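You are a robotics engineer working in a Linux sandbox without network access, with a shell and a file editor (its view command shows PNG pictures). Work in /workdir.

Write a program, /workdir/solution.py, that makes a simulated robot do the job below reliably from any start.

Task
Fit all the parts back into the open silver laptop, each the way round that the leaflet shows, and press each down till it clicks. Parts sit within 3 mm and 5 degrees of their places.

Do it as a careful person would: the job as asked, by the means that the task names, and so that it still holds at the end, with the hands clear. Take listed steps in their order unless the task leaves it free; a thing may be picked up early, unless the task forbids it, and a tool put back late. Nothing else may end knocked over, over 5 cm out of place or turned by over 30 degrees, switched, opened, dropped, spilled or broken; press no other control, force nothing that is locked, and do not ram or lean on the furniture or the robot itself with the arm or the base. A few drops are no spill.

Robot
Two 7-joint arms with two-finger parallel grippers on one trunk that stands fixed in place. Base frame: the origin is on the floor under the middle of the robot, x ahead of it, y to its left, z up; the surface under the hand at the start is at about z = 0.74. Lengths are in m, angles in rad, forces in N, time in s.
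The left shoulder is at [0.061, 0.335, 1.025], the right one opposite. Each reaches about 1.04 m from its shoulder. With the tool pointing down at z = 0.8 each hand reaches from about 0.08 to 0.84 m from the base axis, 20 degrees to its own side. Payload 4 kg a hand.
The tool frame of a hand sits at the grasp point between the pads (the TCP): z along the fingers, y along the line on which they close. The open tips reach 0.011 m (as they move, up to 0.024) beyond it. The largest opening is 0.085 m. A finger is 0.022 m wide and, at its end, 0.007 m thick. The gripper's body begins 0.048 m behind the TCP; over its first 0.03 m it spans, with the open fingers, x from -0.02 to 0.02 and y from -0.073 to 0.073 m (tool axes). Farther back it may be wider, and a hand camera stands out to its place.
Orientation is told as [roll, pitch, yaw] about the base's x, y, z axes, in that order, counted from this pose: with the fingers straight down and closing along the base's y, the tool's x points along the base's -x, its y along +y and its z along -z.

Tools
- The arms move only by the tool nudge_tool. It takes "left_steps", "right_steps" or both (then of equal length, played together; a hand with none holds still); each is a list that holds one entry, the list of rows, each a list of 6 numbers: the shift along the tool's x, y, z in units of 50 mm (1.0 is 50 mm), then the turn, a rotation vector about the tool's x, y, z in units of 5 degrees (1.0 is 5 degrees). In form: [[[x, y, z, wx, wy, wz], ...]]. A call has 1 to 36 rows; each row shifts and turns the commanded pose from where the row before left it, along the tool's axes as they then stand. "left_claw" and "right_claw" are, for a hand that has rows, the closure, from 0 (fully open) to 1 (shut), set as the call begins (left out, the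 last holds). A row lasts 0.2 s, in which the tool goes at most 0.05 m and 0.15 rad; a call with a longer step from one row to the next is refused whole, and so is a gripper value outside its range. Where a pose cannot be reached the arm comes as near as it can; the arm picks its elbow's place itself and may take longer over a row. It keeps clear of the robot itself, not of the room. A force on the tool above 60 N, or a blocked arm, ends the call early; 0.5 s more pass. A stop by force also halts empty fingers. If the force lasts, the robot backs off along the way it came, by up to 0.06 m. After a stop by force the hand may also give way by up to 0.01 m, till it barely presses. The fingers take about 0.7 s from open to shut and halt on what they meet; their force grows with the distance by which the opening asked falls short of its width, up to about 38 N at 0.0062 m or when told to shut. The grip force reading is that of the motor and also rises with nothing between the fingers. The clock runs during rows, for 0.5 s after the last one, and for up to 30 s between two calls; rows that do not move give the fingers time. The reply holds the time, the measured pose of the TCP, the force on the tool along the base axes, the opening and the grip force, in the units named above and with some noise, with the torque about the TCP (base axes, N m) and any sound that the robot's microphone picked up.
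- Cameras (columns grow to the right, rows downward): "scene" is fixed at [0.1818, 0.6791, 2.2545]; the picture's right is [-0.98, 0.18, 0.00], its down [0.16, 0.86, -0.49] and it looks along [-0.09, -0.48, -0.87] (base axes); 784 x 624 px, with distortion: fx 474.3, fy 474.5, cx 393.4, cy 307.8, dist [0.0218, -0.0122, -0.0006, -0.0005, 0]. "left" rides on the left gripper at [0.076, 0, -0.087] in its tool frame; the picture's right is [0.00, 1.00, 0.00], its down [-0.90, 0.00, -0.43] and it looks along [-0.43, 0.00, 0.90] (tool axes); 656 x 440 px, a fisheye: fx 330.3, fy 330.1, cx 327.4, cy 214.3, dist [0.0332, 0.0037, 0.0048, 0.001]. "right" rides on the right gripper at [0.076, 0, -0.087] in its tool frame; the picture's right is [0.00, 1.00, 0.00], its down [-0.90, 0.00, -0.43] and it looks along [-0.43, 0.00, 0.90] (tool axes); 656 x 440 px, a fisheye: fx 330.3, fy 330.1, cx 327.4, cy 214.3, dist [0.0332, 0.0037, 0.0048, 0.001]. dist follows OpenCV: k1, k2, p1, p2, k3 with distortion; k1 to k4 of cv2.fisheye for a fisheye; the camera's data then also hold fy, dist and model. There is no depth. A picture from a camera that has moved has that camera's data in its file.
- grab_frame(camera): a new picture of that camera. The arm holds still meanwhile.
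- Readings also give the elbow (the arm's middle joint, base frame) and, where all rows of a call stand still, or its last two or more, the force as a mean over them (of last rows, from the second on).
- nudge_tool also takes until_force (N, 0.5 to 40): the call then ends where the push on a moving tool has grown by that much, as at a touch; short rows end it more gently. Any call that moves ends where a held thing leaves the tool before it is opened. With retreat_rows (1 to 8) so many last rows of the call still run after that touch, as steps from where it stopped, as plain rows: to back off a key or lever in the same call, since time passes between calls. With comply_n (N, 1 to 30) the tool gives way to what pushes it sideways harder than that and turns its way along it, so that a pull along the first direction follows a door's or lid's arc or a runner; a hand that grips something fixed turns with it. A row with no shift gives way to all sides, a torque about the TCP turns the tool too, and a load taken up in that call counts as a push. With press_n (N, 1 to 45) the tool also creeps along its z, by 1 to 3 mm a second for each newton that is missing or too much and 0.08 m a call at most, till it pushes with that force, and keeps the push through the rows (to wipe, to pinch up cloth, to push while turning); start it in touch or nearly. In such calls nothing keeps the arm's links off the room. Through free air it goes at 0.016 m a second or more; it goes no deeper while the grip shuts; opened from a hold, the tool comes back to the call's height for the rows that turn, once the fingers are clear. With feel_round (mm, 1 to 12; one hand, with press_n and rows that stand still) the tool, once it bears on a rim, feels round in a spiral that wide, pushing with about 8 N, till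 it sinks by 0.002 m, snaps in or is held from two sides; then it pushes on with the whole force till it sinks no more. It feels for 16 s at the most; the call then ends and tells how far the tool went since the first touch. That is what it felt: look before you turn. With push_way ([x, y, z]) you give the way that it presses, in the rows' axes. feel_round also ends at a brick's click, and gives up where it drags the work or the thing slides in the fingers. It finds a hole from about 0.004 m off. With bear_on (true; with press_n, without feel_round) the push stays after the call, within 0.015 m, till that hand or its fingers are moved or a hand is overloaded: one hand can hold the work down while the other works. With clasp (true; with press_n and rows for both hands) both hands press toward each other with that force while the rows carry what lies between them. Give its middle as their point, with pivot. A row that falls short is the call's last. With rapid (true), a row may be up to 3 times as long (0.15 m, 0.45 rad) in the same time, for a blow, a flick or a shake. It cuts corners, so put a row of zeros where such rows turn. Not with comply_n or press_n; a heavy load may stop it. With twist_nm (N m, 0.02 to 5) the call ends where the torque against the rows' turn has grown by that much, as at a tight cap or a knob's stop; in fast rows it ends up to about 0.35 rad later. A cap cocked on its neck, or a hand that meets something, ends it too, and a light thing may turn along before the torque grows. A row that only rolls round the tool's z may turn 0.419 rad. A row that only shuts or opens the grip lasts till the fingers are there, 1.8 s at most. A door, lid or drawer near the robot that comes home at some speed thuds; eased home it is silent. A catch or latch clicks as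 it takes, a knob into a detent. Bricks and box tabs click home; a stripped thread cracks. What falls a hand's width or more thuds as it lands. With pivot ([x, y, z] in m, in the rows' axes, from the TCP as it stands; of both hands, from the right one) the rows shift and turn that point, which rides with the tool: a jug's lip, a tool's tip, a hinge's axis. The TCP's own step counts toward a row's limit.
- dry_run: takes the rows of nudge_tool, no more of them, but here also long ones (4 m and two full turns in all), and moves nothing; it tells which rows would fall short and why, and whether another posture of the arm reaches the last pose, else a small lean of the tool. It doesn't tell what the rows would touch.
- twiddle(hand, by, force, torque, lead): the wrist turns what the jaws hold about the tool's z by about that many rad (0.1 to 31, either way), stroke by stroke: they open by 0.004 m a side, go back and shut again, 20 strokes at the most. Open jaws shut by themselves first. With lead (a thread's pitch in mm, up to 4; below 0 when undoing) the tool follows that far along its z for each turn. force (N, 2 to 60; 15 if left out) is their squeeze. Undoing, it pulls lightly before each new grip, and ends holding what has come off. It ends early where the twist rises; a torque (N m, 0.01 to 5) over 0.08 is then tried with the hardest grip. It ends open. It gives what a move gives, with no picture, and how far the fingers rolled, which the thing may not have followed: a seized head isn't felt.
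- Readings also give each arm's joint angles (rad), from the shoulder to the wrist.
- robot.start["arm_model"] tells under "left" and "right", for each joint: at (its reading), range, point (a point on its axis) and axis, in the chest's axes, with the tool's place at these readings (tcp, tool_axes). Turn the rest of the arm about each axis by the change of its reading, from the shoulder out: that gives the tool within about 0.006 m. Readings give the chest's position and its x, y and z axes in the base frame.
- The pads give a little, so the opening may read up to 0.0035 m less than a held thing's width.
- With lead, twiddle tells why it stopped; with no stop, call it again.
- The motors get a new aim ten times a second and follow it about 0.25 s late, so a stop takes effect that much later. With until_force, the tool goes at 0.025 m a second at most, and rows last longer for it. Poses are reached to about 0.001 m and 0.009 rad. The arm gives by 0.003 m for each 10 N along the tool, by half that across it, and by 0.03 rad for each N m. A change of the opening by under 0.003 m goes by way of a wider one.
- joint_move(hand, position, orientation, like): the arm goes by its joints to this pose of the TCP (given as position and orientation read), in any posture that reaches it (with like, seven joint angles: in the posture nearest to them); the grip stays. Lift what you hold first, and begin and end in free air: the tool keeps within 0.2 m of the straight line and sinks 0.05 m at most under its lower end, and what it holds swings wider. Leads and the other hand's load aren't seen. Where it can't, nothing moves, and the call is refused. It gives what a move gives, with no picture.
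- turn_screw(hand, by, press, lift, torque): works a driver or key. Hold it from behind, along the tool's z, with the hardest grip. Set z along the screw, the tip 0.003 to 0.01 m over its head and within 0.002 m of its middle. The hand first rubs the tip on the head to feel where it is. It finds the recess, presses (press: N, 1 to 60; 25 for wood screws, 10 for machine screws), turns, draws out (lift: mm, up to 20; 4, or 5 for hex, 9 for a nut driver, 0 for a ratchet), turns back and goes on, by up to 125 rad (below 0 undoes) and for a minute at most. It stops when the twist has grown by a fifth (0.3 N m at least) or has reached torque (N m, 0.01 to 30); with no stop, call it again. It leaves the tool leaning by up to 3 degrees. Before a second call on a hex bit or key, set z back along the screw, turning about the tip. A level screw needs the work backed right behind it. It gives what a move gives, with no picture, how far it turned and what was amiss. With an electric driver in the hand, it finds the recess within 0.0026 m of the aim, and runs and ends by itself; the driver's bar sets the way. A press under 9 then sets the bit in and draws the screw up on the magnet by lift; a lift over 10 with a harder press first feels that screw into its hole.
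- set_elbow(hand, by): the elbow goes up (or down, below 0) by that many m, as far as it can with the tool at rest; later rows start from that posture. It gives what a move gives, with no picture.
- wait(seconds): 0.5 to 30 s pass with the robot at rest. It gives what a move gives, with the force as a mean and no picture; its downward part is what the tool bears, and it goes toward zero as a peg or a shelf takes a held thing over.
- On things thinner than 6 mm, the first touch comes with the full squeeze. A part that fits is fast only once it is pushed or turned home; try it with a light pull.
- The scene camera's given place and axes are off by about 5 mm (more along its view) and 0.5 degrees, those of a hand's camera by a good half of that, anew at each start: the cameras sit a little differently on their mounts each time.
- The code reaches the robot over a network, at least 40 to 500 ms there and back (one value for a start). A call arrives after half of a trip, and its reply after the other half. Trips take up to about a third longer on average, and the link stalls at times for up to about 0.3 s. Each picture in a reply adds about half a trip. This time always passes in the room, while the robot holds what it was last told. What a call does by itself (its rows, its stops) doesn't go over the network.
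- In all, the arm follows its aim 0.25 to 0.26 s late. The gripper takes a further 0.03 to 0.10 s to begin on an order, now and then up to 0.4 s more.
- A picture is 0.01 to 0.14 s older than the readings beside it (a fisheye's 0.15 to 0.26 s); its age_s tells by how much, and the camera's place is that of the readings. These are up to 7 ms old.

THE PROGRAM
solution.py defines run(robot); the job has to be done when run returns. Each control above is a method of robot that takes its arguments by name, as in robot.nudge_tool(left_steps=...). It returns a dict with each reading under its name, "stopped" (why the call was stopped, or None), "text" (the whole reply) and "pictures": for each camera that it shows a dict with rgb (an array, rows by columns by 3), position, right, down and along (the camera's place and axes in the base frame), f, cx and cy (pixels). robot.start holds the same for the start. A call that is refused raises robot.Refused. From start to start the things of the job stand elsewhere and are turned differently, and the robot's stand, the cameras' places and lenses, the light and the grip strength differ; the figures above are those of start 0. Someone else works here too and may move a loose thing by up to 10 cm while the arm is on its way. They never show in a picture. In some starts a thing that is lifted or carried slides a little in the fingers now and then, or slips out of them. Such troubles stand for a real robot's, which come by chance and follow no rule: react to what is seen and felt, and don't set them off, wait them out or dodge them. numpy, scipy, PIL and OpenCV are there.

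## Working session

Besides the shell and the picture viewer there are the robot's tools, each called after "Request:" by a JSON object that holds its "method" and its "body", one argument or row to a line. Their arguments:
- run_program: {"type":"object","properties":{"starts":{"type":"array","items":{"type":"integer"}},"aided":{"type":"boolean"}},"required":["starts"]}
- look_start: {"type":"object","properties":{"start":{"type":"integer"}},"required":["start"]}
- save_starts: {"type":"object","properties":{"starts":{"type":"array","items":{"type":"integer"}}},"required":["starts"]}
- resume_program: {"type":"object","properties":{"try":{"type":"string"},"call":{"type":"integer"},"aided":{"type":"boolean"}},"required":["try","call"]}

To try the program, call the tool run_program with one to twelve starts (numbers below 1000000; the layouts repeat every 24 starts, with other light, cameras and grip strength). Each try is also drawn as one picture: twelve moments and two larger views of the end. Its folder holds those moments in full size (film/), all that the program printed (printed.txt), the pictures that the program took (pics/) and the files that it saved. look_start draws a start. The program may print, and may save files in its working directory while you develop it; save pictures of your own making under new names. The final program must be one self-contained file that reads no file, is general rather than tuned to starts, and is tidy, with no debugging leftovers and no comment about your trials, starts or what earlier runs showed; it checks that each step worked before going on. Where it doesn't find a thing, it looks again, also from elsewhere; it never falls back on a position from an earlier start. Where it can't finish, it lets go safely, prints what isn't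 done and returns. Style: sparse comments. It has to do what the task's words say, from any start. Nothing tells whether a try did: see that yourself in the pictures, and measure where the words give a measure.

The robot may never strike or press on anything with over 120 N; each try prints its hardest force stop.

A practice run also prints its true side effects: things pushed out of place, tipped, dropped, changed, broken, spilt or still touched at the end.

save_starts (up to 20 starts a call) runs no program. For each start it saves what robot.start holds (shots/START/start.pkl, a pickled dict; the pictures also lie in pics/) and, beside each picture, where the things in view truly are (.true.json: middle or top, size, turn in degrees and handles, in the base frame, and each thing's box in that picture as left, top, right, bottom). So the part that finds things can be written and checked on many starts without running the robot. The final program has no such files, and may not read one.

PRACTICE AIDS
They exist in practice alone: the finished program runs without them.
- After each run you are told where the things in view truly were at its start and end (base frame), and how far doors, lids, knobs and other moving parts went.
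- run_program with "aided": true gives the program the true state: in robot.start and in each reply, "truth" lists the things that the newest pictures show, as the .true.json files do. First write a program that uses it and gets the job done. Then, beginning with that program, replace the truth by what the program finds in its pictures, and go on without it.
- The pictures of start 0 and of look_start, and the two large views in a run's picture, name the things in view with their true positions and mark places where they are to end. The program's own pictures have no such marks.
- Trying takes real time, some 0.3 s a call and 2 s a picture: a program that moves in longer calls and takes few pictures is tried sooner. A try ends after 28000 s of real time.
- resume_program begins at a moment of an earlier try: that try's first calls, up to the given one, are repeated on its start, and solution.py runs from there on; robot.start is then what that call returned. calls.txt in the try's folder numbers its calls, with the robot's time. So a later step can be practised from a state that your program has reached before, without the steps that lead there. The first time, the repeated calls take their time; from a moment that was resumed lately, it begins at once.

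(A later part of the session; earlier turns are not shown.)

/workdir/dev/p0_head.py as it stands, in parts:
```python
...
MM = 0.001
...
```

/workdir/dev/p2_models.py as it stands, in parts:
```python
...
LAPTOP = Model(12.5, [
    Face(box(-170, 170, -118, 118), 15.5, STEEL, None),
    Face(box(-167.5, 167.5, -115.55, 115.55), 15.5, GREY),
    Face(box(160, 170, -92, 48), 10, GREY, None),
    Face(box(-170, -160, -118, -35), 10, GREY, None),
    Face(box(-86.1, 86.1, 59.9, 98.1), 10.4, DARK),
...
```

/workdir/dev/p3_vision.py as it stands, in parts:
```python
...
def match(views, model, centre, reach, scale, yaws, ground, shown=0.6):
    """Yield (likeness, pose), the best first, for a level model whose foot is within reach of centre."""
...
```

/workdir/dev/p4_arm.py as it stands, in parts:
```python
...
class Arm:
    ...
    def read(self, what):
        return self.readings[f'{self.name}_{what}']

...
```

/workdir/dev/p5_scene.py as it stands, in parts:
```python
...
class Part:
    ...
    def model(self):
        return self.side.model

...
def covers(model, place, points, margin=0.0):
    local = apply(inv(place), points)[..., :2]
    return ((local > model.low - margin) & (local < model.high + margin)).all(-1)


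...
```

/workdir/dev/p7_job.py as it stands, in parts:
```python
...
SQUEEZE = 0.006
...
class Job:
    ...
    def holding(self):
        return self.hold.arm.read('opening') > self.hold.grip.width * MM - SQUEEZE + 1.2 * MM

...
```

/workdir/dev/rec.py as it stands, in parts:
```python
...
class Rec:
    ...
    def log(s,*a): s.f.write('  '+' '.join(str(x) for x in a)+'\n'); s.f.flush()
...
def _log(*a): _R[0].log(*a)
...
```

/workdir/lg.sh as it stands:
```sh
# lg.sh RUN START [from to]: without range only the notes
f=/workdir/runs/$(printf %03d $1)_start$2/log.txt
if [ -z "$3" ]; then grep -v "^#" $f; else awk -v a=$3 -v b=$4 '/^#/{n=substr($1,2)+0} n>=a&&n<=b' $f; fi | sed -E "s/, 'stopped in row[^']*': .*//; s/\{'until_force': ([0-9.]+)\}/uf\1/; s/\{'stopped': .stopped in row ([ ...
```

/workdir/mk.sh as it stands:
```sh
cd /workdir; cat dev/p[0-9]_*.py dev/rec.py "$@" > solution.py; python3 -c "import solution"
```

```bash
cd /workdir && cat > dev/drop.py <<'EOF'
import random as _rnd
_carry=Job.carry; _play=Arm.play; _D=dict(on=False,n=0)
def _c(self,place):
    if not _D['n']: _rnd.seed(float(self.arms[0].balance[0]))
    _D['n']+=1
    small=self.part.model.radius<0.04
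    _D['on']=sum(self.part.failures.values())<2 and _rnd.random()<(0.5 if small else 0.35); _D['job']=self
    try: return _carry(self,place)
    finally: _D['on']=False
def _p(self,path,opening=None,**o):
    if _D['on'] and len(path)>7 and _D['job'].hold.arm is self and not o:
        _D['on']=False; j=_D['job']
        over=[k for k,h in enumerate(path[:-2]) if covers(LAPTOP,j.scene.laptop,h[:3,3],0.03)] or range(1,len(path)-2)
        k=max(1,_rnd.choice(over if _rnd.random()<.6 else range(1,len(path)-2)))
        _play(self,path[:k-1]) if k>1 else 0
        _log('INJECT',j.part.kind.name)
        _play(self,path[k-1:k+1],self.read('opening')+0.002); _play(self,[self.aim],j.hold.grip.width*MM-SQUEEZE)
        if not j.holding(): return 'TEST DROP'
        path=path[k+1:]
    return _play(self,path,opening,**o)
Job.carry=_c; Arm.play=_p
import builtins as _b
def print(s): 
    if 'TEST DROP' not in s: _b.print(s[:70])
EOF
sh mk.sh dev/drop.py; grep -c "'pop'" runs/023*/log.txt; for s in 2409 2418; do grep -n -B14 -A6 "did not close" runs/023_start$s/log.txt | cut -c1-220 | head -40; done
```

```text
runs/023_start2404/log.txt:0
runs/023_start2407/log.txt:0
runs/023_start2409/log.txt:0
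runs/023_start2414/log.txt:0
runs/023_start2418/log.txt:0
runs/023_start2421/log.txt:0
254-#141 t=372.7 l n=3 d=[0.0, 0.0, 0.0] {'claw': 0.682} p=[416.8, -153.9, 777.6] o=[-0.003, 0.002, -2.915] F=[-0.07, -0.05, 0.29] w=0.0266 g=0.1 j=[1.0, 1.0, 0.1, 1.2, -0.1, 1.0, -1.1] 
255-#142 t=374.2 l n=3 d=[0.0, 0.0, -25.0]  p=[414.3, -153.1, 803.5] o=[-0.002, 0.002, -2.915] F=[-0.4, 0.9, 0.1] w=0.0266 g=0.1 j=[1.0, 0.9, 0.1, 1.2, -0.1, 1.0, -1.1] 
256-#143 t=375.6 l n=2 d=[0.0, 0.0, -13.1]  p=[414.7, -155.7, 815.8] o=[-0.002, 0.002, -2.915] F=[0.2, -0.4, 0.2] w=0.0266 g=0.0 j=[1.0, 0.9, 0.1, 1.2, -0.1, 1.0, -1.1] 
257-  install speaker done at call 143 t=375.6
258-  next_move == speaker insert right cost 0.6 w=22 frame (0 0 26.6 180) to (675.3 -94.1 750.6 13)
259-#144 t=382.3 l n=28 d=[-32.0, -752.6, -163.8]  p=[296.5, 630.1, 983.4] o=[-0.002, 0.0, 3.103] F=[-0.47, 0.01, 0.15] w=0.0266 g=0.1 j=[-0.8, 0.2, 0.2, 1.8, -0.0, 1.1, 1.0] 
260-#145 t=389.4 r n=31 d=[780.3, -584.1, 161.2] {'claw': 0.6} p=[498.4, 199.3, 818.6] o=[0.003, 0.002, -1.89] F=[-0.41, 0.62, -0.04] w=0.0339 g=0.0 j=[0.9, 1.1, 0.0, 0.7, -0.0, 1.3, 0.4] 
261-#146 grab right 
262-#146 creep (0.4 0.6 0.1 0)
263-  recognise speaker r=0.02 0.93 (500.4 197.8 740 72.3) T(500 198 740 -108 t0)
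264-#147 t=394.2 r n=15 d=[0.9, 0.3, 52.0] {'until_force': 5} p=[500.7, 196.7, 766.3] o=[0.004, 0.002, -1.882] F=[-0.5, 0.7, -0.2] w=0.0339 g=0.1 j=[0.9, 1.2, 0.0, 0.7, -0.0, 1.2, 0.4] 
265-#148 t=395.7 r n=2 d=[0.0, 0.0, 0.0] {'claw': 0.812} p=[500.6, 196.7, 766.4] o=[0.004, 0.002, -1.882] F=[0.23, 0.04, -0.14] w=0.016 g=0.0 j=[0.9, 1.2, 0.0, 0.7, -0.0, 1.2, 0.4] 
266-#149 t=397.4 r n=3 d=[0.0, 0.0, 0.0] {'claw': 0.6} p=[500.5, 196.8, 766.4] o=[0.004, 0.002, -1.882] F=[-0.13, -0.03, 0.0] w=0.0342 g=0.0 j=[0.9, 1.2, 0.0, 0.7, -0.0, 1.2, 0.4] 
267-#150 t=398.9 r n=3 d=[0.0, 0.0, -25.0]  p=[500.6, 196.7, 793.9] o=[0.004, 0.004, -1.882] F=[0.2, 0.2, 0.1] w=0.0342 g=0.0 j=[0.9, 1.2, 0.0, 0.7, -0.0, 1.3, 0.4] 
268:  !! grasp the fingers did not close on it as they should
269-#151 t=400.2 r n=2 d=[0.0, 0.0, -22.6]  p=[501.3, 196.8, 815.6] o=[0.004, 0.004, -1.882] F=[0.4, 0.5, -0.2] w=0.0342 g=0.0 j=[0.9, 1.1, 0.0, 0.7, -0.0, 1.3, 0.4] 
270-  next_move == speaker insert right cost 1.7 w=44 frame (0 0 25.9 -90) to (675.3 -94.1 750.6 -167)
271-#152 t=404.2 r n=14 d=[-0.1, 0.2, -3.6] {'claw': 0.341} p=[499.7, 196.9, 818.9] o=[-0.002, -0.007, -0.311] F=[-0.31, -0.28, -0.27] w=0.0557 g=0.1 j=[0.8, 1.1, -0.3, 0.7, 0.2, 1.3, 1.9] 
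272-#153 grab right 
273-#153 creep (0 0 0.3 0)
274-  recognise speaker r=0.02 0.00 False T(506 140 740 -99 t0) T(418 -153 751 -167 t0)
48-  recognise disk r=0.42 0.91 (766.4 -236.5 740 -24) T(767 -235 740 -24 t0)
49-  recognise speaker r=0.42 0.95 (446.6 285.2 740 60.8) T(447 286 740 61 t0)
50-  recognise speaker r=0.42 0.77 (854.2 371.2 740 146.7) T(855 372 740 147 t0)
51-  recognise battery r=0.42 0.96 (741.4 390.8 740 -86.3) T(742 391 740 -86 t0)
52-  prepare leaflet (796 82.4 740 0.9)
53-  next_move == fan insert left cost 0.5 w=56 frame (0 0 23.7 0) to (681.3 90.9 750.7 175.8)
54-#24 t=90.1 l n=8 d=[223.6, -49.8, 43.1] {'claw': 0.2} p=[578.3, 225.2, 817.6] o=[-0.004, 0.0, -1.503] F=[0.02, 0.52, 0.09] w=0.0682 g=0.2 j=[0.2, 0.8, 0.0, 1.5, -0.0, 0.9, -1.8] 
55-#25 grab left 
56-#25 creep (0 0.2 -0.1 -0.1)
57-  recognise fan r=0.02 0.99 (578.7 226.2 740 -86.1) T(579 226 740 -86 t0)
58-#26 t=94.8 l n=15 d=[0.3, 0.5, 52.0] {'until_force': 5} p=[579.5, 225.9, 767.3] o=[-0.005, 0.0, -1.504] F=[-0.6, 0.6, 1.0] w=0.0682 g=1.0 j=[0.2, 0.8, 0.0, 1.5, -0.0, 0.8, -1.8] {'stopped': "stopped in row 15 (left ha
59-#27 t=96.3 l n=2 d=[0.0, 0.0, 0.0] {'claw': 0.412} p=[580.8, 225.4, 771.5] o=[-0.005, 0.0, -1.504] F=[0.19, 0.19, 4.94] w=0.0506 g=1.1 j=[0.2, 0.8, 0.0, 1.5, -0.0, 0.8, -1.8] 
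60-#28 t=98.3 l n=3 d=[0.0, 0.0, 0.0] {'claw': 0.2} p=[581.0, 225.4, 771.5] o=[-0.005, 0.0, -1.504] F=[0.38, 0.01, 0.03] w=0.0686 g=0.0 j=[0.2, 0.8, 0.0, 1.5, -0.0, 0.8, -1.8] 
61-#29 t=99.6 l n=3 d=[0.0, 0.0, -25.0]  p=[579.5, 227.1, 792.7] o=[-0.004, 0.0, -1.504] F=[0.5, 0.7, -0.2] w=0.0686 g=0.1 j=[0.2, 0.8, 0.0, 1.5, -0.0, 0.8, -1.8] 
62:  !! grasp the fingers did not close on it as they should
63-#30 t=100.7 l n=2 d=[0.0, 0.0, -16.1]  p=[579.2, 227.4, 808.7] o=[-0.002, 0.0, -1.504] F=[0.4, -0.3, -0.1] w=0.0686 g=0.1 j=[0.2, 0.8, 0.0, 1.5, -0.0, 0.9, -1.8] 
64-  next_move == fan insert left cost 0.7 w=56 frame (0 0 23.7 -90) to (681.3 90.9 750.7 175.8)
65-#31 t=104.3 l n=14 d=[0.4, 1.8, -8.2] {'claw': 0.2} p=[581.1, 225.4, 817.3] o=[-0.003, -0.002, -3.075] F=[-0.12, 0.19, 0.2] w=0.0686 g=0.2 j=[-0.0, 0.8, -0.4, 1.5, 0.4, 0.9, -0.5] 
66-#32 grab left 
67-#32 creep (0.1 -0.3 -0.2 -0.1)
68-  recognise fan r=0.02 0.25 (563.8 208.7 740 -86) T(540 207 740 -88 t0)
```

Request:
{"method": "run_program", "body": {
  "starts": [2401,2404,2407,2409,2414,2418],
  "aided": true
}}

```text
start 2401: the program ran to its end; ended at 552 s after 234 calls; force stops 0; side effects: none; picture: runs/024_start2401/film.png
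truly, at the start (base frame, m): silver laptop middle [0.521, 0.025, 0.75], turned -179.0 degrees; blower fan middle [0.443, 0.204, 0.745], turned 31.0 degrees; copper heat pipe middle [0.613, 0.259, 0.744], turned -90.0 degrees; laptop ram board middle [0.501, -0.242, 0.756], turned -113.0 degrees; wifi module middle [0.587, -0.259, 0.756], turned -113.0 degrees; yellow clock cell middle [0.568, -0.303, 0.757], turned -113.0 degrees; slim disk middle [0.724, -0.387, 0.744], turned 4.0 degrees; blue port board middle [0.471, -0.316, 0.758], turned -113.0 degrees; charging board middle [0.548, -0.349, 0.76], turned -113.0 degrees; flat battery middle [0.778, 0.268, 0.745], turned -91.0 degrees; laptop speaker middle [0.557, 0.395, 0.745], turned -84.0 degrees; laptop speaker middle [0.325, 0.227, 0.745], turned 4.0 degrees; pink parts rest middle [0.523, -0.286, 0.747], turned -113.0 degrees
truly, at the end (base frame, m): silver laptop middle [0.573, 0.03, 0.75], turned -179.0 degrees; blower fan middle [0.684, 0.107, 0.756], turned -179.0 degrees; copper heat pipe middle [0.661, 0.083, 0.759], turned -179.0 degrees; laptop ram board middle [0.612, 0.004, 0.759], turned -179.0 degrees; wifi module middle [0.59, -0.109, 0.742], turned -133.0 degrees; yellow clock cell middle [0.48, 0.092, 0.756], turned -155.0 degrees; slim disk middle [0.724, -0.387, 0.744], turned 4.0 degrees; blue port board middle [0.471, -0.316, 0.758], turned -113.0 degrees; charging board middle [0.548, -0.349, 0.76], turned -113.0 degrees; flat battery middle [0.778, 0.268, 0.745], turned -91.0 degrees; laptop speaker middle [0.557, 0.395, 0.745], turned -84.0 degrees; laptop speaker middle [0.325, 0.227, 0.745], turned 4.0 degrees; cooler fan middle [0.523, 0.638, 0.753], turned -90.0 degrees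; finned heat sink middle [0.543, 0.54, 0.763], turned -90.0 degrees; power module middle [0.543, 0.462, 0.766], turned -90.0 degrees; processor middle [0.603, 0.65, 0.756], turned -90.0 degrees
wifi module: the fingers met something on the way down
wifi module: the fingers met something on the way down
wifi module: the fingers met something on the way down
wifi module: the fingers met something on the way down
wifi module: the fingers met something on the way down
wifi module: the fingers met something on the way down
wifi module: the fingers met something on the way down
wifi module: the fingers met something on the way down
wifi module: the fingers met something on the way down
wifi module: the fingers met something on the way down
wifi module: the fingers met something on the way down
wifi module: the fingers met something on the way down
wifi module: the fingers met something on the way down
wifi module: the fingers met something on the way down
wifi module: the fingers met something on the way down
wifi module: the fingers met something on the way down
wifi module: the fingers met something on the way down
Stopping: the wifi module could not be fitted
Not fitted: wifi module, charging board, port board, disk, speaker, sp

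start 2404: the program ran to its end; ended at 928 s after 372 calls; force stops 0; side effects: none; picture: runs/024_start2404/film.png
truly, at the start (base frame, m): silver laptop middle [0.641, 0.055, 0.75], turned -87.0 degrees; blower fan middle [0.412, -0.004, 0.745], turned -85.0 degrees; copper heat pipe middle [0.611, 0.405, 0.744], turned -75.0 degrees; laptop ram board middle [0.548, -0.219, 0.756], turned -116.0 degrees; wifi module middle [0.634, -0.241, 0.756], turned -116.0 degrees; yellow clock cell middle [0.613, -0.284, 0.757], turned -116.0 degrees; slim disk middle [0.759, -0.307, 0.744], turned -64.0 degrees; blue port board middle [0.515, -0.292, 0.758], turned -116.0 degrees; charging board middle [0.591, -0.329, 0.76], turned -116.0 degrees; flat battery middle [0.795, 0.42, 0.745], turned -40.0 degrees; laptop speaker middle [0.32, 0.374, 0.745], turned 131.0 degrees; laptop speaker middle [0.436, 0.258, 0.745], turned 45.0 degrees; pink parts rest middle [0.569, -0.265, 0.747], turned -116.0 degrees; power module middle [0.543, 0.562, 0.766], turned -90.0 degrees; red ram stick middle [0.685, 0.558, 0.763], turned -90.0 degrees; red ram stick middle [0.685, 0.6, 0.763], turned -90.0 degrees
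truly, at the end (base frame, m): silver laptop middle [0.641, 0.055, 0.75], turned -87.0 degrees; blower fan middle [0.56, 0.164, 0.756], turned -88.0 degrees; copper heat pipe middle [0.585, 0.141, 0.759], turned -87.0 degrees; laptop ram board middle [0.665, 0.094, 0.759], turned -87.0 degrees; wifi module middle [0.581, 0.006, 0.757], turned -88.0 degrees; yellow clock cell middle [0.582, -0.04, 0.756], turned 95.0 degrees; slim disk middle [0.653, -0.024, 0.756], turned -87.0 degrees; blue port board middle [0.592, -0.094, 0.758], turned -87.0 degrees; charging board middle [0.668, -0.093, 0.76], turned -87.0 degrees; flat battery middle [0.795, 0.42, 0.745], turned -40.0 degrees; laptop speaker middle [0.716, 0.038, 0.756], turned 88.0 degrees; laptop speaker middle [0.436, 0.258, 0.745], turned 45.0 degrees; finned heat sink middle [0.543, 0.64, 0.763], turned -90.0 degrees; power module middle [0.543, 0.562, 0.766], turned -90.0 degrees; cooler fan middle [0.523, 0.738, 0.753], turned -90.0 degrees; processor middle [0.603, 0.75, 0.756], turned -90.0 degrees
heat pipe: it did not click
heat pipe: the fingers did not close on it as they should
speaker: it was not found
speaker: it was not seen clearly
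speaker: it was not found
speaker: it was not found
Stopping: the speaker could not be fitted
Not fitted: speaker, speaker, battery

start 2407: the program ran to its end; ended at 682 s after 318 calls; force stops 0; side effects: none; picture: runs/024_start2407/film.png
truly, at the start (base frame, m): silver laptop middle [0.478, -0.028, 0.75], turned 12.0 degrees; blower fan middle [0.399, 0.23, 0.745], turned 93.0 degrees; copper heat pipe middle [0.644, 0.214, 0.744], turned -90.0 degrees; laptop ram board middle [0.471, -0.381, 0.756], turned -68.0 degrees; wifi module middle [0.543, -0.332, 0.756], turned -68.0 degrees; yellow clock cell middle [0.562, -0.376, 0.757], turned -68.0 degrees; slim disk middle [0.57, -0.23, 0.744], turned -16.0 degrees; blue port board middle [0.503, -0.454, 0.758], turned -68.0 degrees; charging board middle [0.581, -0.422, 0.76], turned -68.0 degrees; flat battery middle [0.787, 0.187, 0.745], turned -69.0 degrees; laptop speaker middle [0.531, 0.208, 0.745], turned 127.0 degrees; laptop speaker middle [0.577, 0.346, 0.745], turned 27.0 degrees; pink parts rest middle [0.518, -0.396, 0.747], turned -68.0 degrees; black video plug middle [0.625, -0.665, 0.745], turned -90.0 degrees; leaflet middle [0.789, -0.163, 0.873], turned -91.0 degrees
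truly, at the end (base frame, m): silver laptop middle [0.478, -0.028, 0.75], turned 12.0 degrees; blower fan middle [0.384, -0.126, 0.756], turned 12.0 degrees; copper heat pipe middle [0.402, -0.097, 0.759], turned 12.0 degrees; laptop ram board middle [0.436, -0.011, 0.759], turned 12.0 degrees; wifi module middle [0.536, -0.08, 0.757], turned 11.0 degrees; yellow clock cell middle [0.581, -0.072, 0.756], turned -114.0 degrees; slim disk middle [0.555, -0.004, 0.756], turned 12.0 degrees; blue port board middle [0.634, -0.053, 0.758], turned 12.0 degrees; charging board middle [0.62, 0.022, 0.76], turned 11.0 degrees; flat battery middle [0.462, 0.049, 0.756], turned 12.0 degrees; laptop speaker middle [0.59, 0.083, 0.756], turned 12.0 degrees; cooler fan middle [0.523, 0.588, 0.753], turned -90.0 degrees; finned heat sink middle [0.543, 0.49, 0.763], turned -90.0 degrees; processor middle [0.603, 0.6, 0.756], turned -90.0 degrees; pink parts rest middle [0.518, -0.396, 0.747], turned -68.0 degrees; black video plug middle [0.625, -0.665, 0.745], turned -90.0 degrees
disk: the fingers met something on the way down
All parts have clicked home.

start 2409: the program ran to its end; ended at 1096 s after 434 calls; force stops 0; side effects: none; picture: runs/024_start2409/film.png
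truly, at the start (base frame, m): silver laptop middle [0.527, -0.04, 0.75], turned -167.0 degrees; blower fan middle [0.476, 0.322, 0.745], turned -164.0 degrees; copper heat pipe middle [0.637, 0.233, 0.744], turned -100.0 degrees; laptop ram board middle [0.42, -0.274, 0.756], turned -94.0 degrees; wifi module middle [0.507, -0.262, 0.756], turned -94.0 degrees; yellow clock cell middle [0.503, -0.31, 0.757], turned -94.0 degrees; slim disk middle [0.6, -0.273, 0.744], turned -64.0 degrees; blue port board middle [0.416, -0.354, 0.758], turned -94.0 degrees; charging board middle [0.5, -0.36, 0.76], turned -94.0 degrees; flat battery middle [0.808, 0.284, 0.745], turned -147.0 degrees; laptop speaker middle [0.5, 0.198, 0.745], turned -108.0 degrees; laptop speaker middle [0.403, 0.213, 0.745], turned 165.0 degrees; pink parts rest middle [0.455, -0.308, 0.747], turned -94.0 degrees; power module middle [0.543, 0.412, 0.766], turned -90.0 degrees; red ram stick middle [0.685, 0.408, 0.763], turned -90.0 degrees; finned heat sink middle [0.543, 0.49, 0.763], turned -90.0 degrees
truly, at the end (base frame, m): silver laptop middle [0.527, -0.04, 0.75], turned -167.0 degrees; blower fan middle [0.619, 0.059, 0.756], turned -167.0 degrees; copper heat pipe middle [0.602, 0.03, 0.759], turned -167.0 degrees; laptop ram board middle [0.57, -0.057, 0.759], turned -167.0 degrees; wifi module middle [0.469, 0.01, 0.757], turned -167.0 degrees; yellow clock cell middle [0.423, 0.002, 0.756], turned 39.0 degrees; slim disk middle [0.451, -0.066, 0.756], turned -167.0 degrees; blue port board middle [0.371, -0.018, 0.758], turned -167.0 degrees; charging board middle [0.386, -0.093, 0.76], turned -168.0 degrees; flat battery middle [0.808, 0.284, 0.745], turned -147.0 degrees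; laptop speaker middle [0.499, 0.096, 0.745], turned -135.0 degrees; laptop speaker middle [0.675, -0.094, 0.756], turned -167.0 degrees; cooler fan middle [0.523, 0.588, 0.753], turned -90.0 degrees; finned heat sink middle [0.543, 0.49, 0.763], turned -90.0 degrees; processor middle [0.603, 0.6, 0.756], turned -90.0 degrees; power module middle [0.543, 0.412, 0.766], turned -90.0 degrees
wifi module: the fingers did not close on it as they should
speaker: it was not seen clearly
speaker: the fingers met something on the way down
speaker: the fingers met something on the way down
speaker: the fingers met something on the way down
speaker: the fingers met something on the way down
speaker: the fingers met something on the way down
speaker: the fingers met something on the way down
speaker: the fingers met something on the way down
speaker: the fingers met something on the way down
speaker: the fingers met something on the way down
speaker: the fingers met something on the way down
speaker: the fingers met something on the way down
speaker: the fingers met something on the way down
speaker: the fingers met something on the way down
speaker: the fingers met something on the way down
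speaker: the fingers met something on the way down
speaker: the fingers met something on the way down
Stopping: the speaker could not be fitted
Not fitted: speaker, battery

start 2414: the program ran to its end; ended at 514 s after 228 calls; force stops 0; side effects: none; picture: runs/024_start2414/film.png
truly, at the start (base frame, m): silver laptop middle [0.594, -0.088, 0.75], turned 91.0 degrees; blower fan middle [0.487, 0.148, 0.745], turned -140.0 degrees; copper heat pipe middle [0.654, 0.217, 0.744], turned -82.0 degrees; laptop ram board middle [0.547, -0.391, 0.756], turned -59.0 degrees; wifi module middle [0.611, -0.331, 0.756], turned -59.0 degrees; yellow clock cell middle [0.636, -0.372, 0.757], turned -59.0 degrees; slim disk middle [0.796, -0.401, 0.744], turned -67.0 degrees; blue port board middle [0.59, -0.458, 0.758], turned -59.0 degrees; charging board middle [0.662, -0.414, 0.76], turned -59.0 degrees; flat battery middle [0.688, 0.345, 0.745], turned 0.0 degrees; laptop speaker middle [0.781, 0.089, 0.745], turned -100.0 degrees; laptop speaker middle [0.54, 0.289, 0.745], turned -118.0 degrees; pink parts rest middle [0.596, -0.398, 0.747], turned -59.0 degrees; power module middle [0.593, 0.412, 0.766], turned -90.0 degrees
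truly, at the end (base frame, m): silver laptop middle [0.594, -0.088, 0.75], turned 91.0 degrees; blower fan middle [0.672, -0.199, 0.756], turned 91.0 degrees; copper heat pipe middle [0.648, -0.175, 0.759], turned 91.0 degrees; laptop ram board middle [0.569, -0.126, 0.759], turned 90.0 degrees; wifi module middle [0.656, -0.041, 0.757], turned 91.0 degrees; yellow clock cell middle [0.657, 0.005, 0.756], turned -38.0 degrees; slim disk middle [0.585, -0.008, 0.756], turned 91.0 degrees; blue port board middle [0.648, 0.06, 0.758], turned 91.0 degrees; charging board middle [0.572, 0.061, 0.76], turned 91.0 degrees; flat battery middle [0.515, -0.089, 0.756], turned 91.0 degrees; laptop speaker middle [0.507, 0.043, 0.756], turned -90.0 degrees; laptop speaker middle [0.51, -0.221, 0.756], turned -89.0 degrees; cooler fan middle [0.573, 0.588, 0.753], turned -90.0 degrees; finned heat sink middle [0.593, 0.49, 0.763], turned -90.0 degrees; processor middle [0.653, 0.6, 0.756], turned -90.0 degrees; power module middle [0.593, 0.412, 0.766], turned -90.0 degrees
All parts have clicked home.

start 2418: the program ran to its end; ended at 1603 s after 793 calls; force stops 0; side effects: none; picture: runs/024_start2418/film.png
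truly, at the start (base frame, m): silver laptop middle [0.564, 0.023, 0.75], turned 176.0 degrees; blower fan middle [0.579, 0.226, 0.745], turned -86.0 degrees; copper heat pipe middle [0.603, 0.394, 0.744], turned -73.0 degrees; laptop ram board middle [0.448, -0.229, 0.756], turned -56.0 degrees; wifi module middle [0.51, -0.166, 0.756], turned -56.0 degrees; yellow clock cell middle [0.536, -0.206, 0.757], turned -56.0 degrees; slim disk middle [0.767, -0.235, 0.744], turned -24.0 degrees; blue port board middle [0.494, -0.294, 0.758], turned -56.0 degrees; charging board middle [0.564, -0.248, 0.76], turned -56.0 degrees; flat battery middle [0.742, 0.391, 0.745], turned -86.0 degrees; laptop speaker middle [0.447, 0.286, 0.745], turned 61.0 degrees; laptop speaker middle [0.855, 0.372, 0.745], turned 147.0 degrees; pink parts rest middle [0.498, -0.234, 0.747], turned -56.0 degrees; power module middle [0.543, 0.562, 0.766], turned -90.0 degrees; leaflet middle [0.892, 0.084, 0.873], turned -89.0 degrees
truly, at the end (base frame, m): silver laptop middle [0.564, 0.023, 0.75], turned 176.0 degrees; blower fan middle [0.682, 0.091, 0.756], turned 176.0 degrees; copper heat pipe middle [0.656, 0.069, 0.759], turned 176.0 degrees; laptop ram board middle [0.6, -0.006, 0.759], turned 176.0 degrees; wifi module middle [0.523, 0.089, 0.757], turned 176.0 degrees; yellow clock cell middle [0.477, 0.094, 0.756], turned 62.0 degrees; slim disk middle [0.484, 0.021, 0.756], turned 176.0 degrees; blue port board middle [0.422, 0.09, 0.758], turned 176.0 degrees; charging board middle [0.414, 0.015, 0.76], turned 175.0 degrees; flat battery middle [0.742, 0.391, 0.745], turned -86.0 degrees; laptop speaker middle [0.637, 0.014, 0.763], turned -19.0 degrees; laptop speaker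 middle [0.855, 0.372, 0.745], turned 147.0 degrees; finned heat sink middle [0.543, 0.64, 0.763], turned -90.0 degrees; cooler fan middle [0.523, 0.738, 0.753], turned -90.0 degrees; processor middle [0.603, 0.75, 0.756], turned -90.0 degrees; card rack middle [0.623, 0.662, 0.747], turned -90.0 degrees
speaker: the fingers met something on the way down
speaker: it was not seen clearly
speaker: it was not seen clearly
speaker: it was not seen clearly
speaker: it was not seen clearly
speaker: it was not seen clearly
speaker: it was not seen clearly
speaker: it was not seen clearly
speaker: it was not seen clearly
speaker: it was not seen clearly
speaker: it was not seen clearly
speaker: it was not seen clearly
speaker: it was not seen clearly
speaker: it was not seen clearly
Stopping: the speaker could not be fitted
Not fitted: speaker, speaker, battery
```

```bash
cd /workdir && for s in 2401 2404 2407 2409 2414 2418; do echo $s $(grep INJECT runs/024_start$s/log.txt | awk '{print $2}' | tr '\n' ' '); done; sh lg.sh 24 2401 | grep -n -A22 "INJECT wifi" | head -50; cat dev/pv.py
```

```text
2401 fan fan ram wifi
2404 fan heat heat disk speaker
2407 ram port port disk speaker speaker
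2409 heat wifi port speaker speaker
2414 ram clock
2418 fan clock port port speaker speaker
77:  INJECT wifi module
78-  !! advance TEST DROP
79-  see wifi module r=0.28 0.90 (589.8 -109 740 -132.6) T(590 -109 740 -133 t0)
80-  recognise_underside 0.39 (605.7 77.6 752.6 0.4 2.4 95.2)
81-  == wifi module insert left cost 2.6 w=21.2 frame (0 1 24.7 -90) to (526.1 90.8 754.6 -179.3)
82-  see wifi module r=0.02 0.86 (589.7 -108.9 740 -132.5) T(590 -109 740 -133 t0)
83-  recognise_underside 0.00 False
84-  !! grasp the fingers met something on the way down
85-  == wifi module insert right cost 3.1 w=23.4 frame (0 1 24.6 0) to (526.1 90.8 754.6 -179.3)
86-  see wifi module r=0.02 0.83 (589.5 -108.9 740 -132.7) T(590 -109 740 -133 t0)
87-  recognise_underside 0.01 (613.1 -96.8 740 46.1)
88-  !! grasp the fingers met something on the way down
89-  see wifi module r=0.28 0.81 (589.6 -109.2 740 -132.5) T(590 -109 740 -133 t0)
90-  recognise_underside 0.27 (573.7 57.6 754.6 -1.2 -0.8 -176.3)
91-  == wifi module insert right cost 4.5 w=30 frame (2.2 0 22.9 0 12 0) to (526.1 90.8 754.6 -179.3)
92-  see wifi module r=0.02 0.82 (589.7 -109.1 740 -133) T(590 -109 740 -133 t0)
93-  recognise_underside 0.00 False
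94-  !! grasp the fingers met something on the way down
95-  == wifi module insert right cost 4.9 w=21.2 frame (0 1 24.7 90) to (526.1 90.8 754.6 -179.3)
96-  see wifi module r=0.02 0.77 (589.8 -109 740 -132.9) T(590 -109 740 -133 t0)
97-  recognise_underside 0.00 (611.6 -118.5 740 -43.7)
98-  !! grasp the fingers met something on the way down
99-  == wifi module insert left cost 5.6 w=23.4 frame (0 1 24.6 0) to (526.1 90.8 754.6 -179.3)
import cv2,numpy as np,sys
# pv.py RUN START mode n...   mode f full, c centre crop
d=f'/workdir/runs/{int(sys.argv[1]):03d}_start{sys.argv[2]}'; a=[]
for n in sys.argv[4:]:
    im=cv2.imread(f'{d}/v{int(n):03d}.jpg')
    if sys.argv[3]=='c': im=cv2.resize(im[150:370,218:438],None,fx=1.5,fy=1.5,interpolation=cv2.INTER_CUBIC)
    cv2.putText(im,n,(5,15),0,.5,(0,0,255)); a.append(im)
k=min(len(a),2 if sys.argv[3]=='f' else 4); a+=[a[0]*0]*(-len(a)%k)
cv2.imwrite('/workdir/pics/a.png',np.vstack([np.hstack(a[i:i+k]) for i in range(0,len(a),k)]))
```

```bash
cd /workdir && grep -l "left the tool" runs/01[5-8]*/log.txt runs/023*/log.txt; echo; grep -c "slipped out\|left the tool" runs/01[4-8]*/log.txt runs/023*/log.txt | grep -v ":0"; ls -d runs/01[4-8]* runs/023* | wc -l
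```

```text
runs/015_start51/log.txt
runs/015_start52/log.txt
runs/015_start56/log.txt
runs/016_start50/log.txt
runs/016_start62/log.txt
runs/016_start66/log.txt
runs/017_start1203/log.txt
runs/017_start1205/log.txt
runs/017_start1206/log.txt
runs/017_start1212/log.txt
runs/017_start1219/log.txt
runs/018_start2401/log.txt
runs/018_start2418/log.txt

runs/014_start17/log.txt:6
runs/015_start51/log.txt:6
runs/015_start52/log.txt:6
runs/015_start56/log.txt:4
runs/016_start50/log.txt:2
runs/016_start62/log.txt:4
runs/016_start66/log.txt:3
runs/017_start1203/log.txt:2
runs/017_start1205/log.txt:2
runs/017_start1206/log.txt:2
runs/017_start1212/log.txt:2
runs/017_start1219/log.txt:2
runs/018_start2401/log.txt:2
runs/018_start2418/log.txt:1
44
```

```bash
cd /workdir && for f in $(grep -l "left the tool" runs/01[4-8]*/log.txt); do echo "== $f"; grep -n "left the tool\|next_move" $f | grep -B1 "left the tool" | grep -v "^--" | grep -v "!!" | sed -E "s/ j=\[[^]]*\]//; s/ o=\[[^]]*\]//; s/ frame.*//" | cut -c1-210; done
```

```text
== runs/014_start17/log.txt
53:  next_move == fan insert left cost 0.5 w=56
64:#31 t=98.2 l n=8 d=[-207.1, -70.0, -2.6]  p=[608.1, 123.6, 817.1] F=[0.29, -1.52, -0.13] w=0.0533 g=1.3 {'stopped': 'stopped in row 8 (left hand): the held thing left the tool; the commanded pose is now the 
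163:  next_move == clock cell insert right cost 0.0 w=20.4
172:#93 t=232.4 r n=20 d=[23.2, -381.9, -2.1]  p=[415.4, 51.4, 818.6] F=[-0.71, 0.99, 0.67] w=0.0147 g=0.1 {'stopped': 'stopped in row 20 (right hand): the held thing left the tool; the commanded pose is now th
263:  next_move == port board insert right cost 0.9 w=36
274:#153 t=354.1 r n=36 d=[7.3, -152.8, -3.0]  p=[526.4, -325.9, 815.3] F=[-0.9, 0.7, -0.7] w=0.0299 g=0.1 {'stopped': 'stopped in row 1 (right hand): the held thing left the tool; the commanded pose is now the
== runs/015_start51/log.txt
97:  next_move == ram board insert right cost 0.9 w=30
113:#58 t=155.7 r n=22 d=[-2.7, 0.3, 42.3] {'until_force': 3} p=[667.6, 68.6, 799.5] F=[0.1, 0.3, -0.4] w=0.0234 g=0.0 {'stopped': 'stopped in row 5 (right hand): the held thing left the tool; the commanded pos
265:  next_move == disk insert right cost 0.4 w=54
274:#151 t=342.6 r n=9 d=[-255.2, 68.0, -3.5]  p=[646.7, -49.4, 816.1] F=[-1.64, 2.42, -0.2] w=0.0475 g=0.0 {'stopped': 'stopped in row 9 (right hand): the held thing left the tool; the commanded pose is now th
351:  next_move == battery insert left cost 3.0 w=46
364:#204 t=469.8 l n=27 d=[0.3, 21.6, -19.6]  p=[616.4, 272.5, 846.8] F=[-0.6, -1.6, 0.1] w=0.0402 g=0.1 {'stopped': 'stopped in row 13 (left hand): the held thing left the tool; the commanded pose is now the m
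== runs/015_start52/log.txt
53:  next_move == fan insert right cost 0.2 w=56
64:#31 t=94.3 r n=8 d=[158.6, 160.4, -2.9]  p=[556.4, 160.9, 816.8] F=[1.23, 0.53, 2.55] w=0.0502 g=0.1 {'stopped': 'stopped in row 8 (right hand): the held thing left the tool; the commanded pose is now the me
193:  next_move == charging board insert right cost 0.7 w=16.5
202:#109 t=250.8 r n=8 d=[19.2, -249.1, -3.1]  p=[666.6, -95.3, 823.0] F=[0.91, 1.51, 1.17] w=0.0105 g=0.1 {'stopped': 'stopped in row 8 (right hand): the held thing left the tool; the commanded pose is now the
246:  next_move == disk insert right cost 0.6 w=54
256:#138 t=307.0 r n=5 d=[0.0, 0.0, -50.6]  p=[759.5, -306.6, 814.1] F=[-0.1, -0.4, 0.9] w=0.0484 g=0.0 {'stopped': 'stopped in row 5 (right hand): the held thing left the tool; the commanded pose is now the me
== runs/015_start56/log.txt
80:  next_move == fan insert left cost 0.3 w=56
99:#53 t=149.9 l n=4 d=[-2.4, 0.0, -39.4]  p=[542.0, 39.9, 816.0] F=[0.1, -0.3, 0.0] w=0.0504 g=0.1 {'stopped': 'stopped in row 4 (left hand): the held thing left the tool; the commanded pose is now the measure
253:  next_move == port board insert right cost 0.9 w=36
263:#146 t=335.9 r n=8 d=[181.6, 124.0, -3.1]  p=[566.4, -227.3, 818.8] F=[-0.11, 1.87, 0.57] w=0.0302 g=0.0 {'stopped': 'stopped in row 8 (right hand): the held thing left the tool; the commanded pose is now t
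== runs/016_start50/log.txt
254:  next_move == speaker insert left cost 0.6 w=22
265:#144 t=339.4 l n=16 d=[247.7, 51.7, -3.0]  p=[637.7, -52.6, 821.4] F=[0.63, -1.85, 1.69] w=0.0151 g=0.0 {'stopped': 'stopped in row 16 (left hand): the held thing left the tool; the commanded pose is now th
== runs/016_start62/log.txt
70:  next_move == fan insert right cost 0.7 w=56
79:#38 t=116.4 r n=19 d=[167.1, 270.4, -3.1]  p=[669.9, -185.1, 816.7] F=[-0.4, -1.1, -0.2] w=0.0499 g=0.1 {'stopped': 'stopped in row 18 (right hand): the held thing left the tool; the commanded pose is now th
254:  next_move == port board insert right cost 2.1 w=36
263:#143 t=345.9 r n=29 d=[75.0, -151.6, -3.0]  p=[447.0, -440.7, 817.1] F=[-0.6, 1.0, 0.3] w=0.0294 g=0.1 {'stopped': 'stopped in row 3 (right hand): the held thing left the tool; the commanded pose is now the
== runs/016_start66/log.txt
301:  next_move == battery insert left cost 1.2 w=46
311:#171 t=412.7 l n=15 d=[451.1, -151.3, -2.7]  p=[743.5, 389.4, 816.6] F=[0.1, -0.3, 0.3] w=0.0399 g=0.1 {'stopped': 'stopped in row 1 (left hand): the held thing left the tool; the commanded pose is now the 
== runs/017_start1203/log.txt
99:  next_move == ram board insert right cost 1.3 w=30
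107:#56 t=158.8 r n=2 d=[0.0, 0.0, 0.0] {'claw': 0.718} p=[536.6, -238.2, 776.7] F=[-0.62, 0.05, 2.85] w=0.03 g=18.2 {'stopped': 'stopped in row 2 (right hand): the held thing left the tool; the commanded pose 
== runs/017_start1205/log.txt
192:  next_move == port board insert right cost 0.7 w=36
201:#111 t=302.4 r n=7 d=[-188.6, -62.9, -2.9]  p=[585.0, -116.3, 817.9] F=[0.08, 0.98, 0.2] w=0.0305 g=0.0 {'stopped': 'stopped in row 7 (right hand): the held thing left the tool; the commanded pose is now th
== runs/017_start1206/log.txt
209:  next_move == disk insert right cost 0.8 w=54
223:#121 t=301.4 r n=23 d=[-0.1, -0.4, 47.5] {'until_force': 3} p=[646.3, -72.6, 788.7] F=[-0.4, -0.3, 0.7] w=0.0483 g=0.1 {'stopped': 'stopped in row 8 (right hand): the held thing left the tool; the commanded
== runs/017_start1212/log.txt
170:  next_move == charging board insert right cost 0.5 w=16.5
184:#99 t=243.5 r n=23 d=[-0.2, 0.2, 45.3] {'until_force': 3} p=[657.9, 33.5, 791.0] F=[-0.8, 0.8, 0.9] w=0.0107 g=0.1 {'stopped': 'stopped in row 12 (right hand): the held thing left the tool; the commanded po
== runs/017_start1219/log.txt
74:  next_move == heat pipe insert right cost 0.5 w=8
86:#44 t=130.9 r n=8 d=[66.5, 205.1, -2.2]  p=[585.0, 153.1, 817.2] F=[1.8, -0.8, -0.7] w=0.0021 g=0.0 {'stopped': 'stopped in row 2 (right hand): the held thing left the tool; the commanded pose is now the mea
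== runs/018_start2401/log.txt
215:  next_move == ram board insert right cost 5.9 w=30
226:#136 t=289.9 r n=36 d=[12.7, -46.2, 0.6]  p=[560.8, -41.9, 815.6] F=[0.5, 0.4, -0.2] w=0.0237 g=0.1 {'stopped': 'stopped in row 32 (right hand): the held thing left the tool; the commanded pose is now the m
== runs/018_start2418/log.txt
312:  next_move == wifi module insert left cost 3.3 w=21.2
329:#195 t=401.4 l n=2 d=[0.0, 0.0, 0.0] {'claw': 0.821} p=[502.6, -53.8, 779.5] F=[0.0, 0.04, 2.88] w=0.0152 g=0.3 {'stopped': 'stopped in row 2 (left hand): the held thing left the tool; the commanded pose is
```

```bash
cd /workdir && grep -n -A40 "INJECT wifi" runs/024_start2401/log.txt | grep "grab\|until" | cut -c1-200 | head -8; for s in 2404 2409 2418; do echo; echo $s; n=$(sh lg.sh 24 $s | grep -n "INJECT speaker" | tail -1 | cut -d: -f1); sh lg.sh 24 $s | sed -n "$((n-4)),$((n+22))p"; m=$(grep -n "INJECT speaker" runs/024_start$s/log.txt | tail -1 | cut -d: -f1); tail -n +$m runs/024_start$s/log.txt | grep grab | head -5 | tr '\n' ' '; done
```

```text
260-#150 grab right 
267-#153 grab left 
271-#154 t=337.2 l n=15 d=[-0.2, -0.0, 52.0] {'until_force': 5} p=[588.1, -108.8, 779.1] o=[0.002, -0.009, 2.4] F=[-1.1, 0.2, 1.2] w=0.033 g=0.2 j=[0.7, 1.2, -0.1, 0.7, 0.1, 1.3, 0.0] {'stopped': "sto
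277-#158 grab right 
281-#159 t=353.9 r n=15 d=[-0.2, -0.1, 52.0] {'until_force': 5} p=[590.5, -108.2, 779.0] o=[-0.002, 0.0, -2.32] F=[-0.2, -0.6, 1.9] w=0.0353 g=0.2 j=[0.3, 0.9, -0.1, 1.3, 0.1, 0.9, 0.4] {'stopped': "s
285-#162 grab right 
291-#164 grab right 

2404
  install disk done at call 249 t=536.8
  == speaker insert right cost 3.7 w=22 frame (-3.2 0 28.7 0 16 180) to (733.2 -72.3 750.6 92.7)
  see speaker r=0.02 0.94 (320 374.6 740 130.7) T(320 374 740 131 t0)
  grasp w=0.022 (-2.8 0 28.4 0 16 180)
  INJECT speaker
  !! advance TEST DROP
  see speaker r=0.28 0.27 (537.9 140 740 1.9) T(436 258 740 45 t0)
  recognise_underside 0.13 (740.9 -94.4 750.6 0.2 1.7 1.6)
  see speaker r=0.28 0.35 (582.6 -99.6 740 105) T(716 38 751 88 t180)
  recognise_underside 0.26 (712.6 84.3 754.3 -0.1 0.4 92.5)
  fit_laptop 0.97 (640.4 54.5 740 -87.7)
  see speaker r=0.42 0.35 (669.2 83.5 753.4 -0.6 -0.3 0.8) T(716 38 751 88 t180)
  recognise_underside 0.50 (724.3 -13.5 752.8 0 -0.3 93.5)
  fit_laptop 0.98 (640.8 54.8 740 -87.6)
  see speaker r=0.42 0.36 (828.8 377.5 750.4 1.2 -3 144) T(716 38 751 88 t180)
  recognise_underside 0.57 (855.4 384.2 740 138.8)
  !! search it was not found
  see speaker r=0.28 0.34 (548.7 156.3 754.3 1.6 -0.5 34.4) T(436 258 740 45 t0)
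  recognise_underside 0.29 (712.8 84.6 753.4 -0.1 0.4 92.8)
  see speaker r=0.28 0.28 (592.1 -96.7 752.7 1.5 0.1 74.4) T(716 38 751 88 t180)
  recognise_underside 0.83 (716.4 37.4 751.3 0 0.2 90.5)
  == speaker shift left cost 2.4 w=44 frame (0 0.6 26.7 0 4 90) to (440 -20 740 60.5)
  see speaker r=0.02 0.00 False T(716 38 751 88 t180) T(436 258 740 45 t0)
  recognise_underside 0.00 False
  see speaker r=0.13 0.39 (636.6 74 740 86.3) T(716 38 751 88 t180)
  recognise_underside 0.34 (726.9 115.1 753.2 0.3 0.1 92.8)
  see speaker r=0.28 0.38 (565.1 74 740 0.5) T(716 38 751 88 t180)
#264 grab right  #267 grab left  #269 grab left  #271 grab left  #274 grab right  
2409
  install speaker done at call 237 t=559.3
  == speaker insert left cost 0.6 w=22 frame (0 0 26.6 0) to (417.9 -153.2 750.6 -167.2)
  see speaker r=0.02 0.91 (500.3 197.8 740 72.3) T(500 198 740 -108 t0)
  grasp w=0.0221 (0.9 0 26.8 0)
  INJECT speaker
  !! advance TEST DROP
  see speaker r=0.28 0.37 (742.8 242.6 751 -1.4 1.8 34) T(499 96 740 -135 t180)
  recognise_underside 0.86 (498.8 95.8 740 43.7)
  == speaker shift left cost 1.5 w=44 frame (0 0 25.9 90) to (470 160 740 43.7)
  see speaker r=0.02 0.00 False T(499 96 740 -135 t180) T(675 -94 751 -167 t0)
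  recognise_underside 0.00 False
  see speaker r=0.13 0.30 (531.3 29.5 740 102.8) T(499 96 740 -135 t180)
  recognise_underside 0.18 (451.2 69.2 740 13.7)
  see speaker r=0.28 0.46 (743.1 245.6 751.7 -0.8 -0.1 33.3) T(499 96 740 -135 t180)
  recognise_underside 0.88 (499 96.3 740 45)
  == speaker shift left cost 2.5 w=44 frame (0 0 25.9 90) to (470 160 740 45)
  see speaker r=0.02 0.00 False T(499 96 740 -135 t180) T(675 -94 751 -167 t0)
  recognise_underside 0.00 False
  see speaker r=0.13 0.23 (616 72.4 754.1 -3.6 -0.3 85.1) T(499 96 740 -135 t180)
  recognise_underside 0.25 (581.5 50.4 751.1 -0.2 -0.1 102.9)
  see speaker r=0.28 0.39 (742.9 245.2 752.1 -0.9 -0.1 33.4) T(499 96 740 -135 t180)
  recognise_underside 0.96 (499 96.2 740 44.7)
  == speaker shift right cost 2.8 w=22 frame (0 0 26.6 180) to (470 160 740 44.7)
  see speaker r=0.02 0.00 False T(499 96 740 -135 t180) T(675 -94 751 -167 t0)
  recognise_underside 0.61 (495.9 94.2 740 43.6)
  see speaker r=0.13 0.24 (434.8 63.8 740 17.8) T(499 96 740 -135 t180)
  recognise_underside 0.61 (495.9 94.2 740 43.6)
#253 grab left  #255 grab left  #257 grab left  #259 grab left  #261 grab left  
2418
  == speaker insert right cost 1.6 w=44 frame (0 0 25.9 -90) to (688.6 -73.9 750.6 175.4)
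  see speaker r=0.02 0.93 (414.1 248.2 740 144.4) T(414 248 740 145 t0)
  recognise_underside 0.00 False
  grasp w=0.0438 (0 -0.5 26.2 -90)
  INJECT speaker
  !! advance TEST DROP
  see speaker r=0.28 0.44 (636.7 17.6 750.5 10.3 -0.5 161.4) T(637 14 753 -19 t29)
  recognise_underside 0.36 (505.8 -45.4 753.1 -0.1 0.5 -4)
  see speaker r=0.28 0.63 (632 15.6 748.7 14.8 -4 161.6) T(637 14 753 -19 t29)
  recognise_underside 0.29 (623.9 -63.2 753.3 -0.1 -0.9 -3.8)
  == speaker insert right cost 3.0 w=22 frame (0 0 26.6 0) to (688.6 -73.9 750.6 175.4)
  see speaker r=0.02 0.61 (632.5 16.7 747.5 10.1 -4.7 161.6) T(637 14 753 -19 t29)
  recognise_underside 0.08 (640.6 12 752.4 -0.3 1.8 161.7)
  triangulate 0.54 (632.7 15.6 748.6 14.8 -4.2 162.2)
  !! grasp the fingers met something on the way down
  == speaker insert left cost 3.8 w=44 frame (0 0 25.9 -90) to (425.4 -52.7 750.6 175.4)
  see speaker r=0.02 0.41 (638.2 15.7 753.7 10.5 0.7 161.4) T(637 14 753 -19 t29)
  recognise_underside 0.29 (630.3 16.6 752.8 0.2 0.9 157.3)
  see speaker r=0.13 0.41 (638.2 15.7 753.7 10.5 0.7 161.4) T(637 14 753 -19 t29)
  recognise_underside 0.34 (619.7 -53.1 753.2 0 0.2 -4.2)
  see speaker r=0.28 0.44 (637.9 16.6 751.3 9.7 -0.3 161.2) T(637 14 753 -19 t29)
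  recognise_underside 0.34 (433.5 131.3 752.7 -0.1 1.4 -2.4)
  see speaker r=0.28 0.68 (635.2 15.6 749 4.8 -1.8 161.1) T(637 14 753 -19 t29)
  recognise_underside 0.33 (509.4 -41.5 753.3 -0.5 -0.5 174.2)
  == speaker insert right cost 4.8 w=44 frame (0 0 25.9 90) to (688.6 -73.9 750.6 175.4)
  see speaker r=0.02 0.88 (638.1 15.9 760.4 9.9 1 161.6) T(637 14 753 -19 t29)
  recognise_underside 0.24 (618.7 -6.4 750.9 -0.9 -1.1 174.2)
#271 grab right  #274 grab left  #277 grab right  #279 grab right  #281 grab right  
```

```bash
cd /workdir && python3 - <<'EOF'
import cv2,numpy as np,re
def first_close(s,name):
    L=open(f'runs/024_start{s}/log.txt').read().split('INJECT '+name)[-1].split('\n')
    out=[];n=None
    for l in L:
        m=re.match(r'#(\d+) grab',l)
        if m:n=int(m[1])
        if 'r=0.02' in l: out.append(n)
    return out
a=[]
for s,name in((2401,'wifi'),(2404,'speaker'),(2409,'speaker'),(2418,'speaker')):
    ns=first_close(s,name); print(s,ns[:12])
    im=cv2.imread(f'runs/024_start{s}/v{ns[0]:03d}.jpg'); cv2.putText(im,f'{s} {ns[0]}',(5,15),0,.5,(0,0,255)); a.append(im)
cv2.imwrite('pics/a.png',np.vstack([np.hstack(a[:2]),np.hstack(a[2:])]))
EOF
```

```text
2401 [153, 158, 164, 168, 173, 177, 184, 188, 193, 197, 203, 208]
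2404 [298, 306, 314, 322]
2409 [255, 259, 264, 268, 280, 287, 291, 295, 299, 304, 308, 312]
2418 [277, 287, 294, 296, 303, 320, 327, 334, 341, 358, 365, 372]
```

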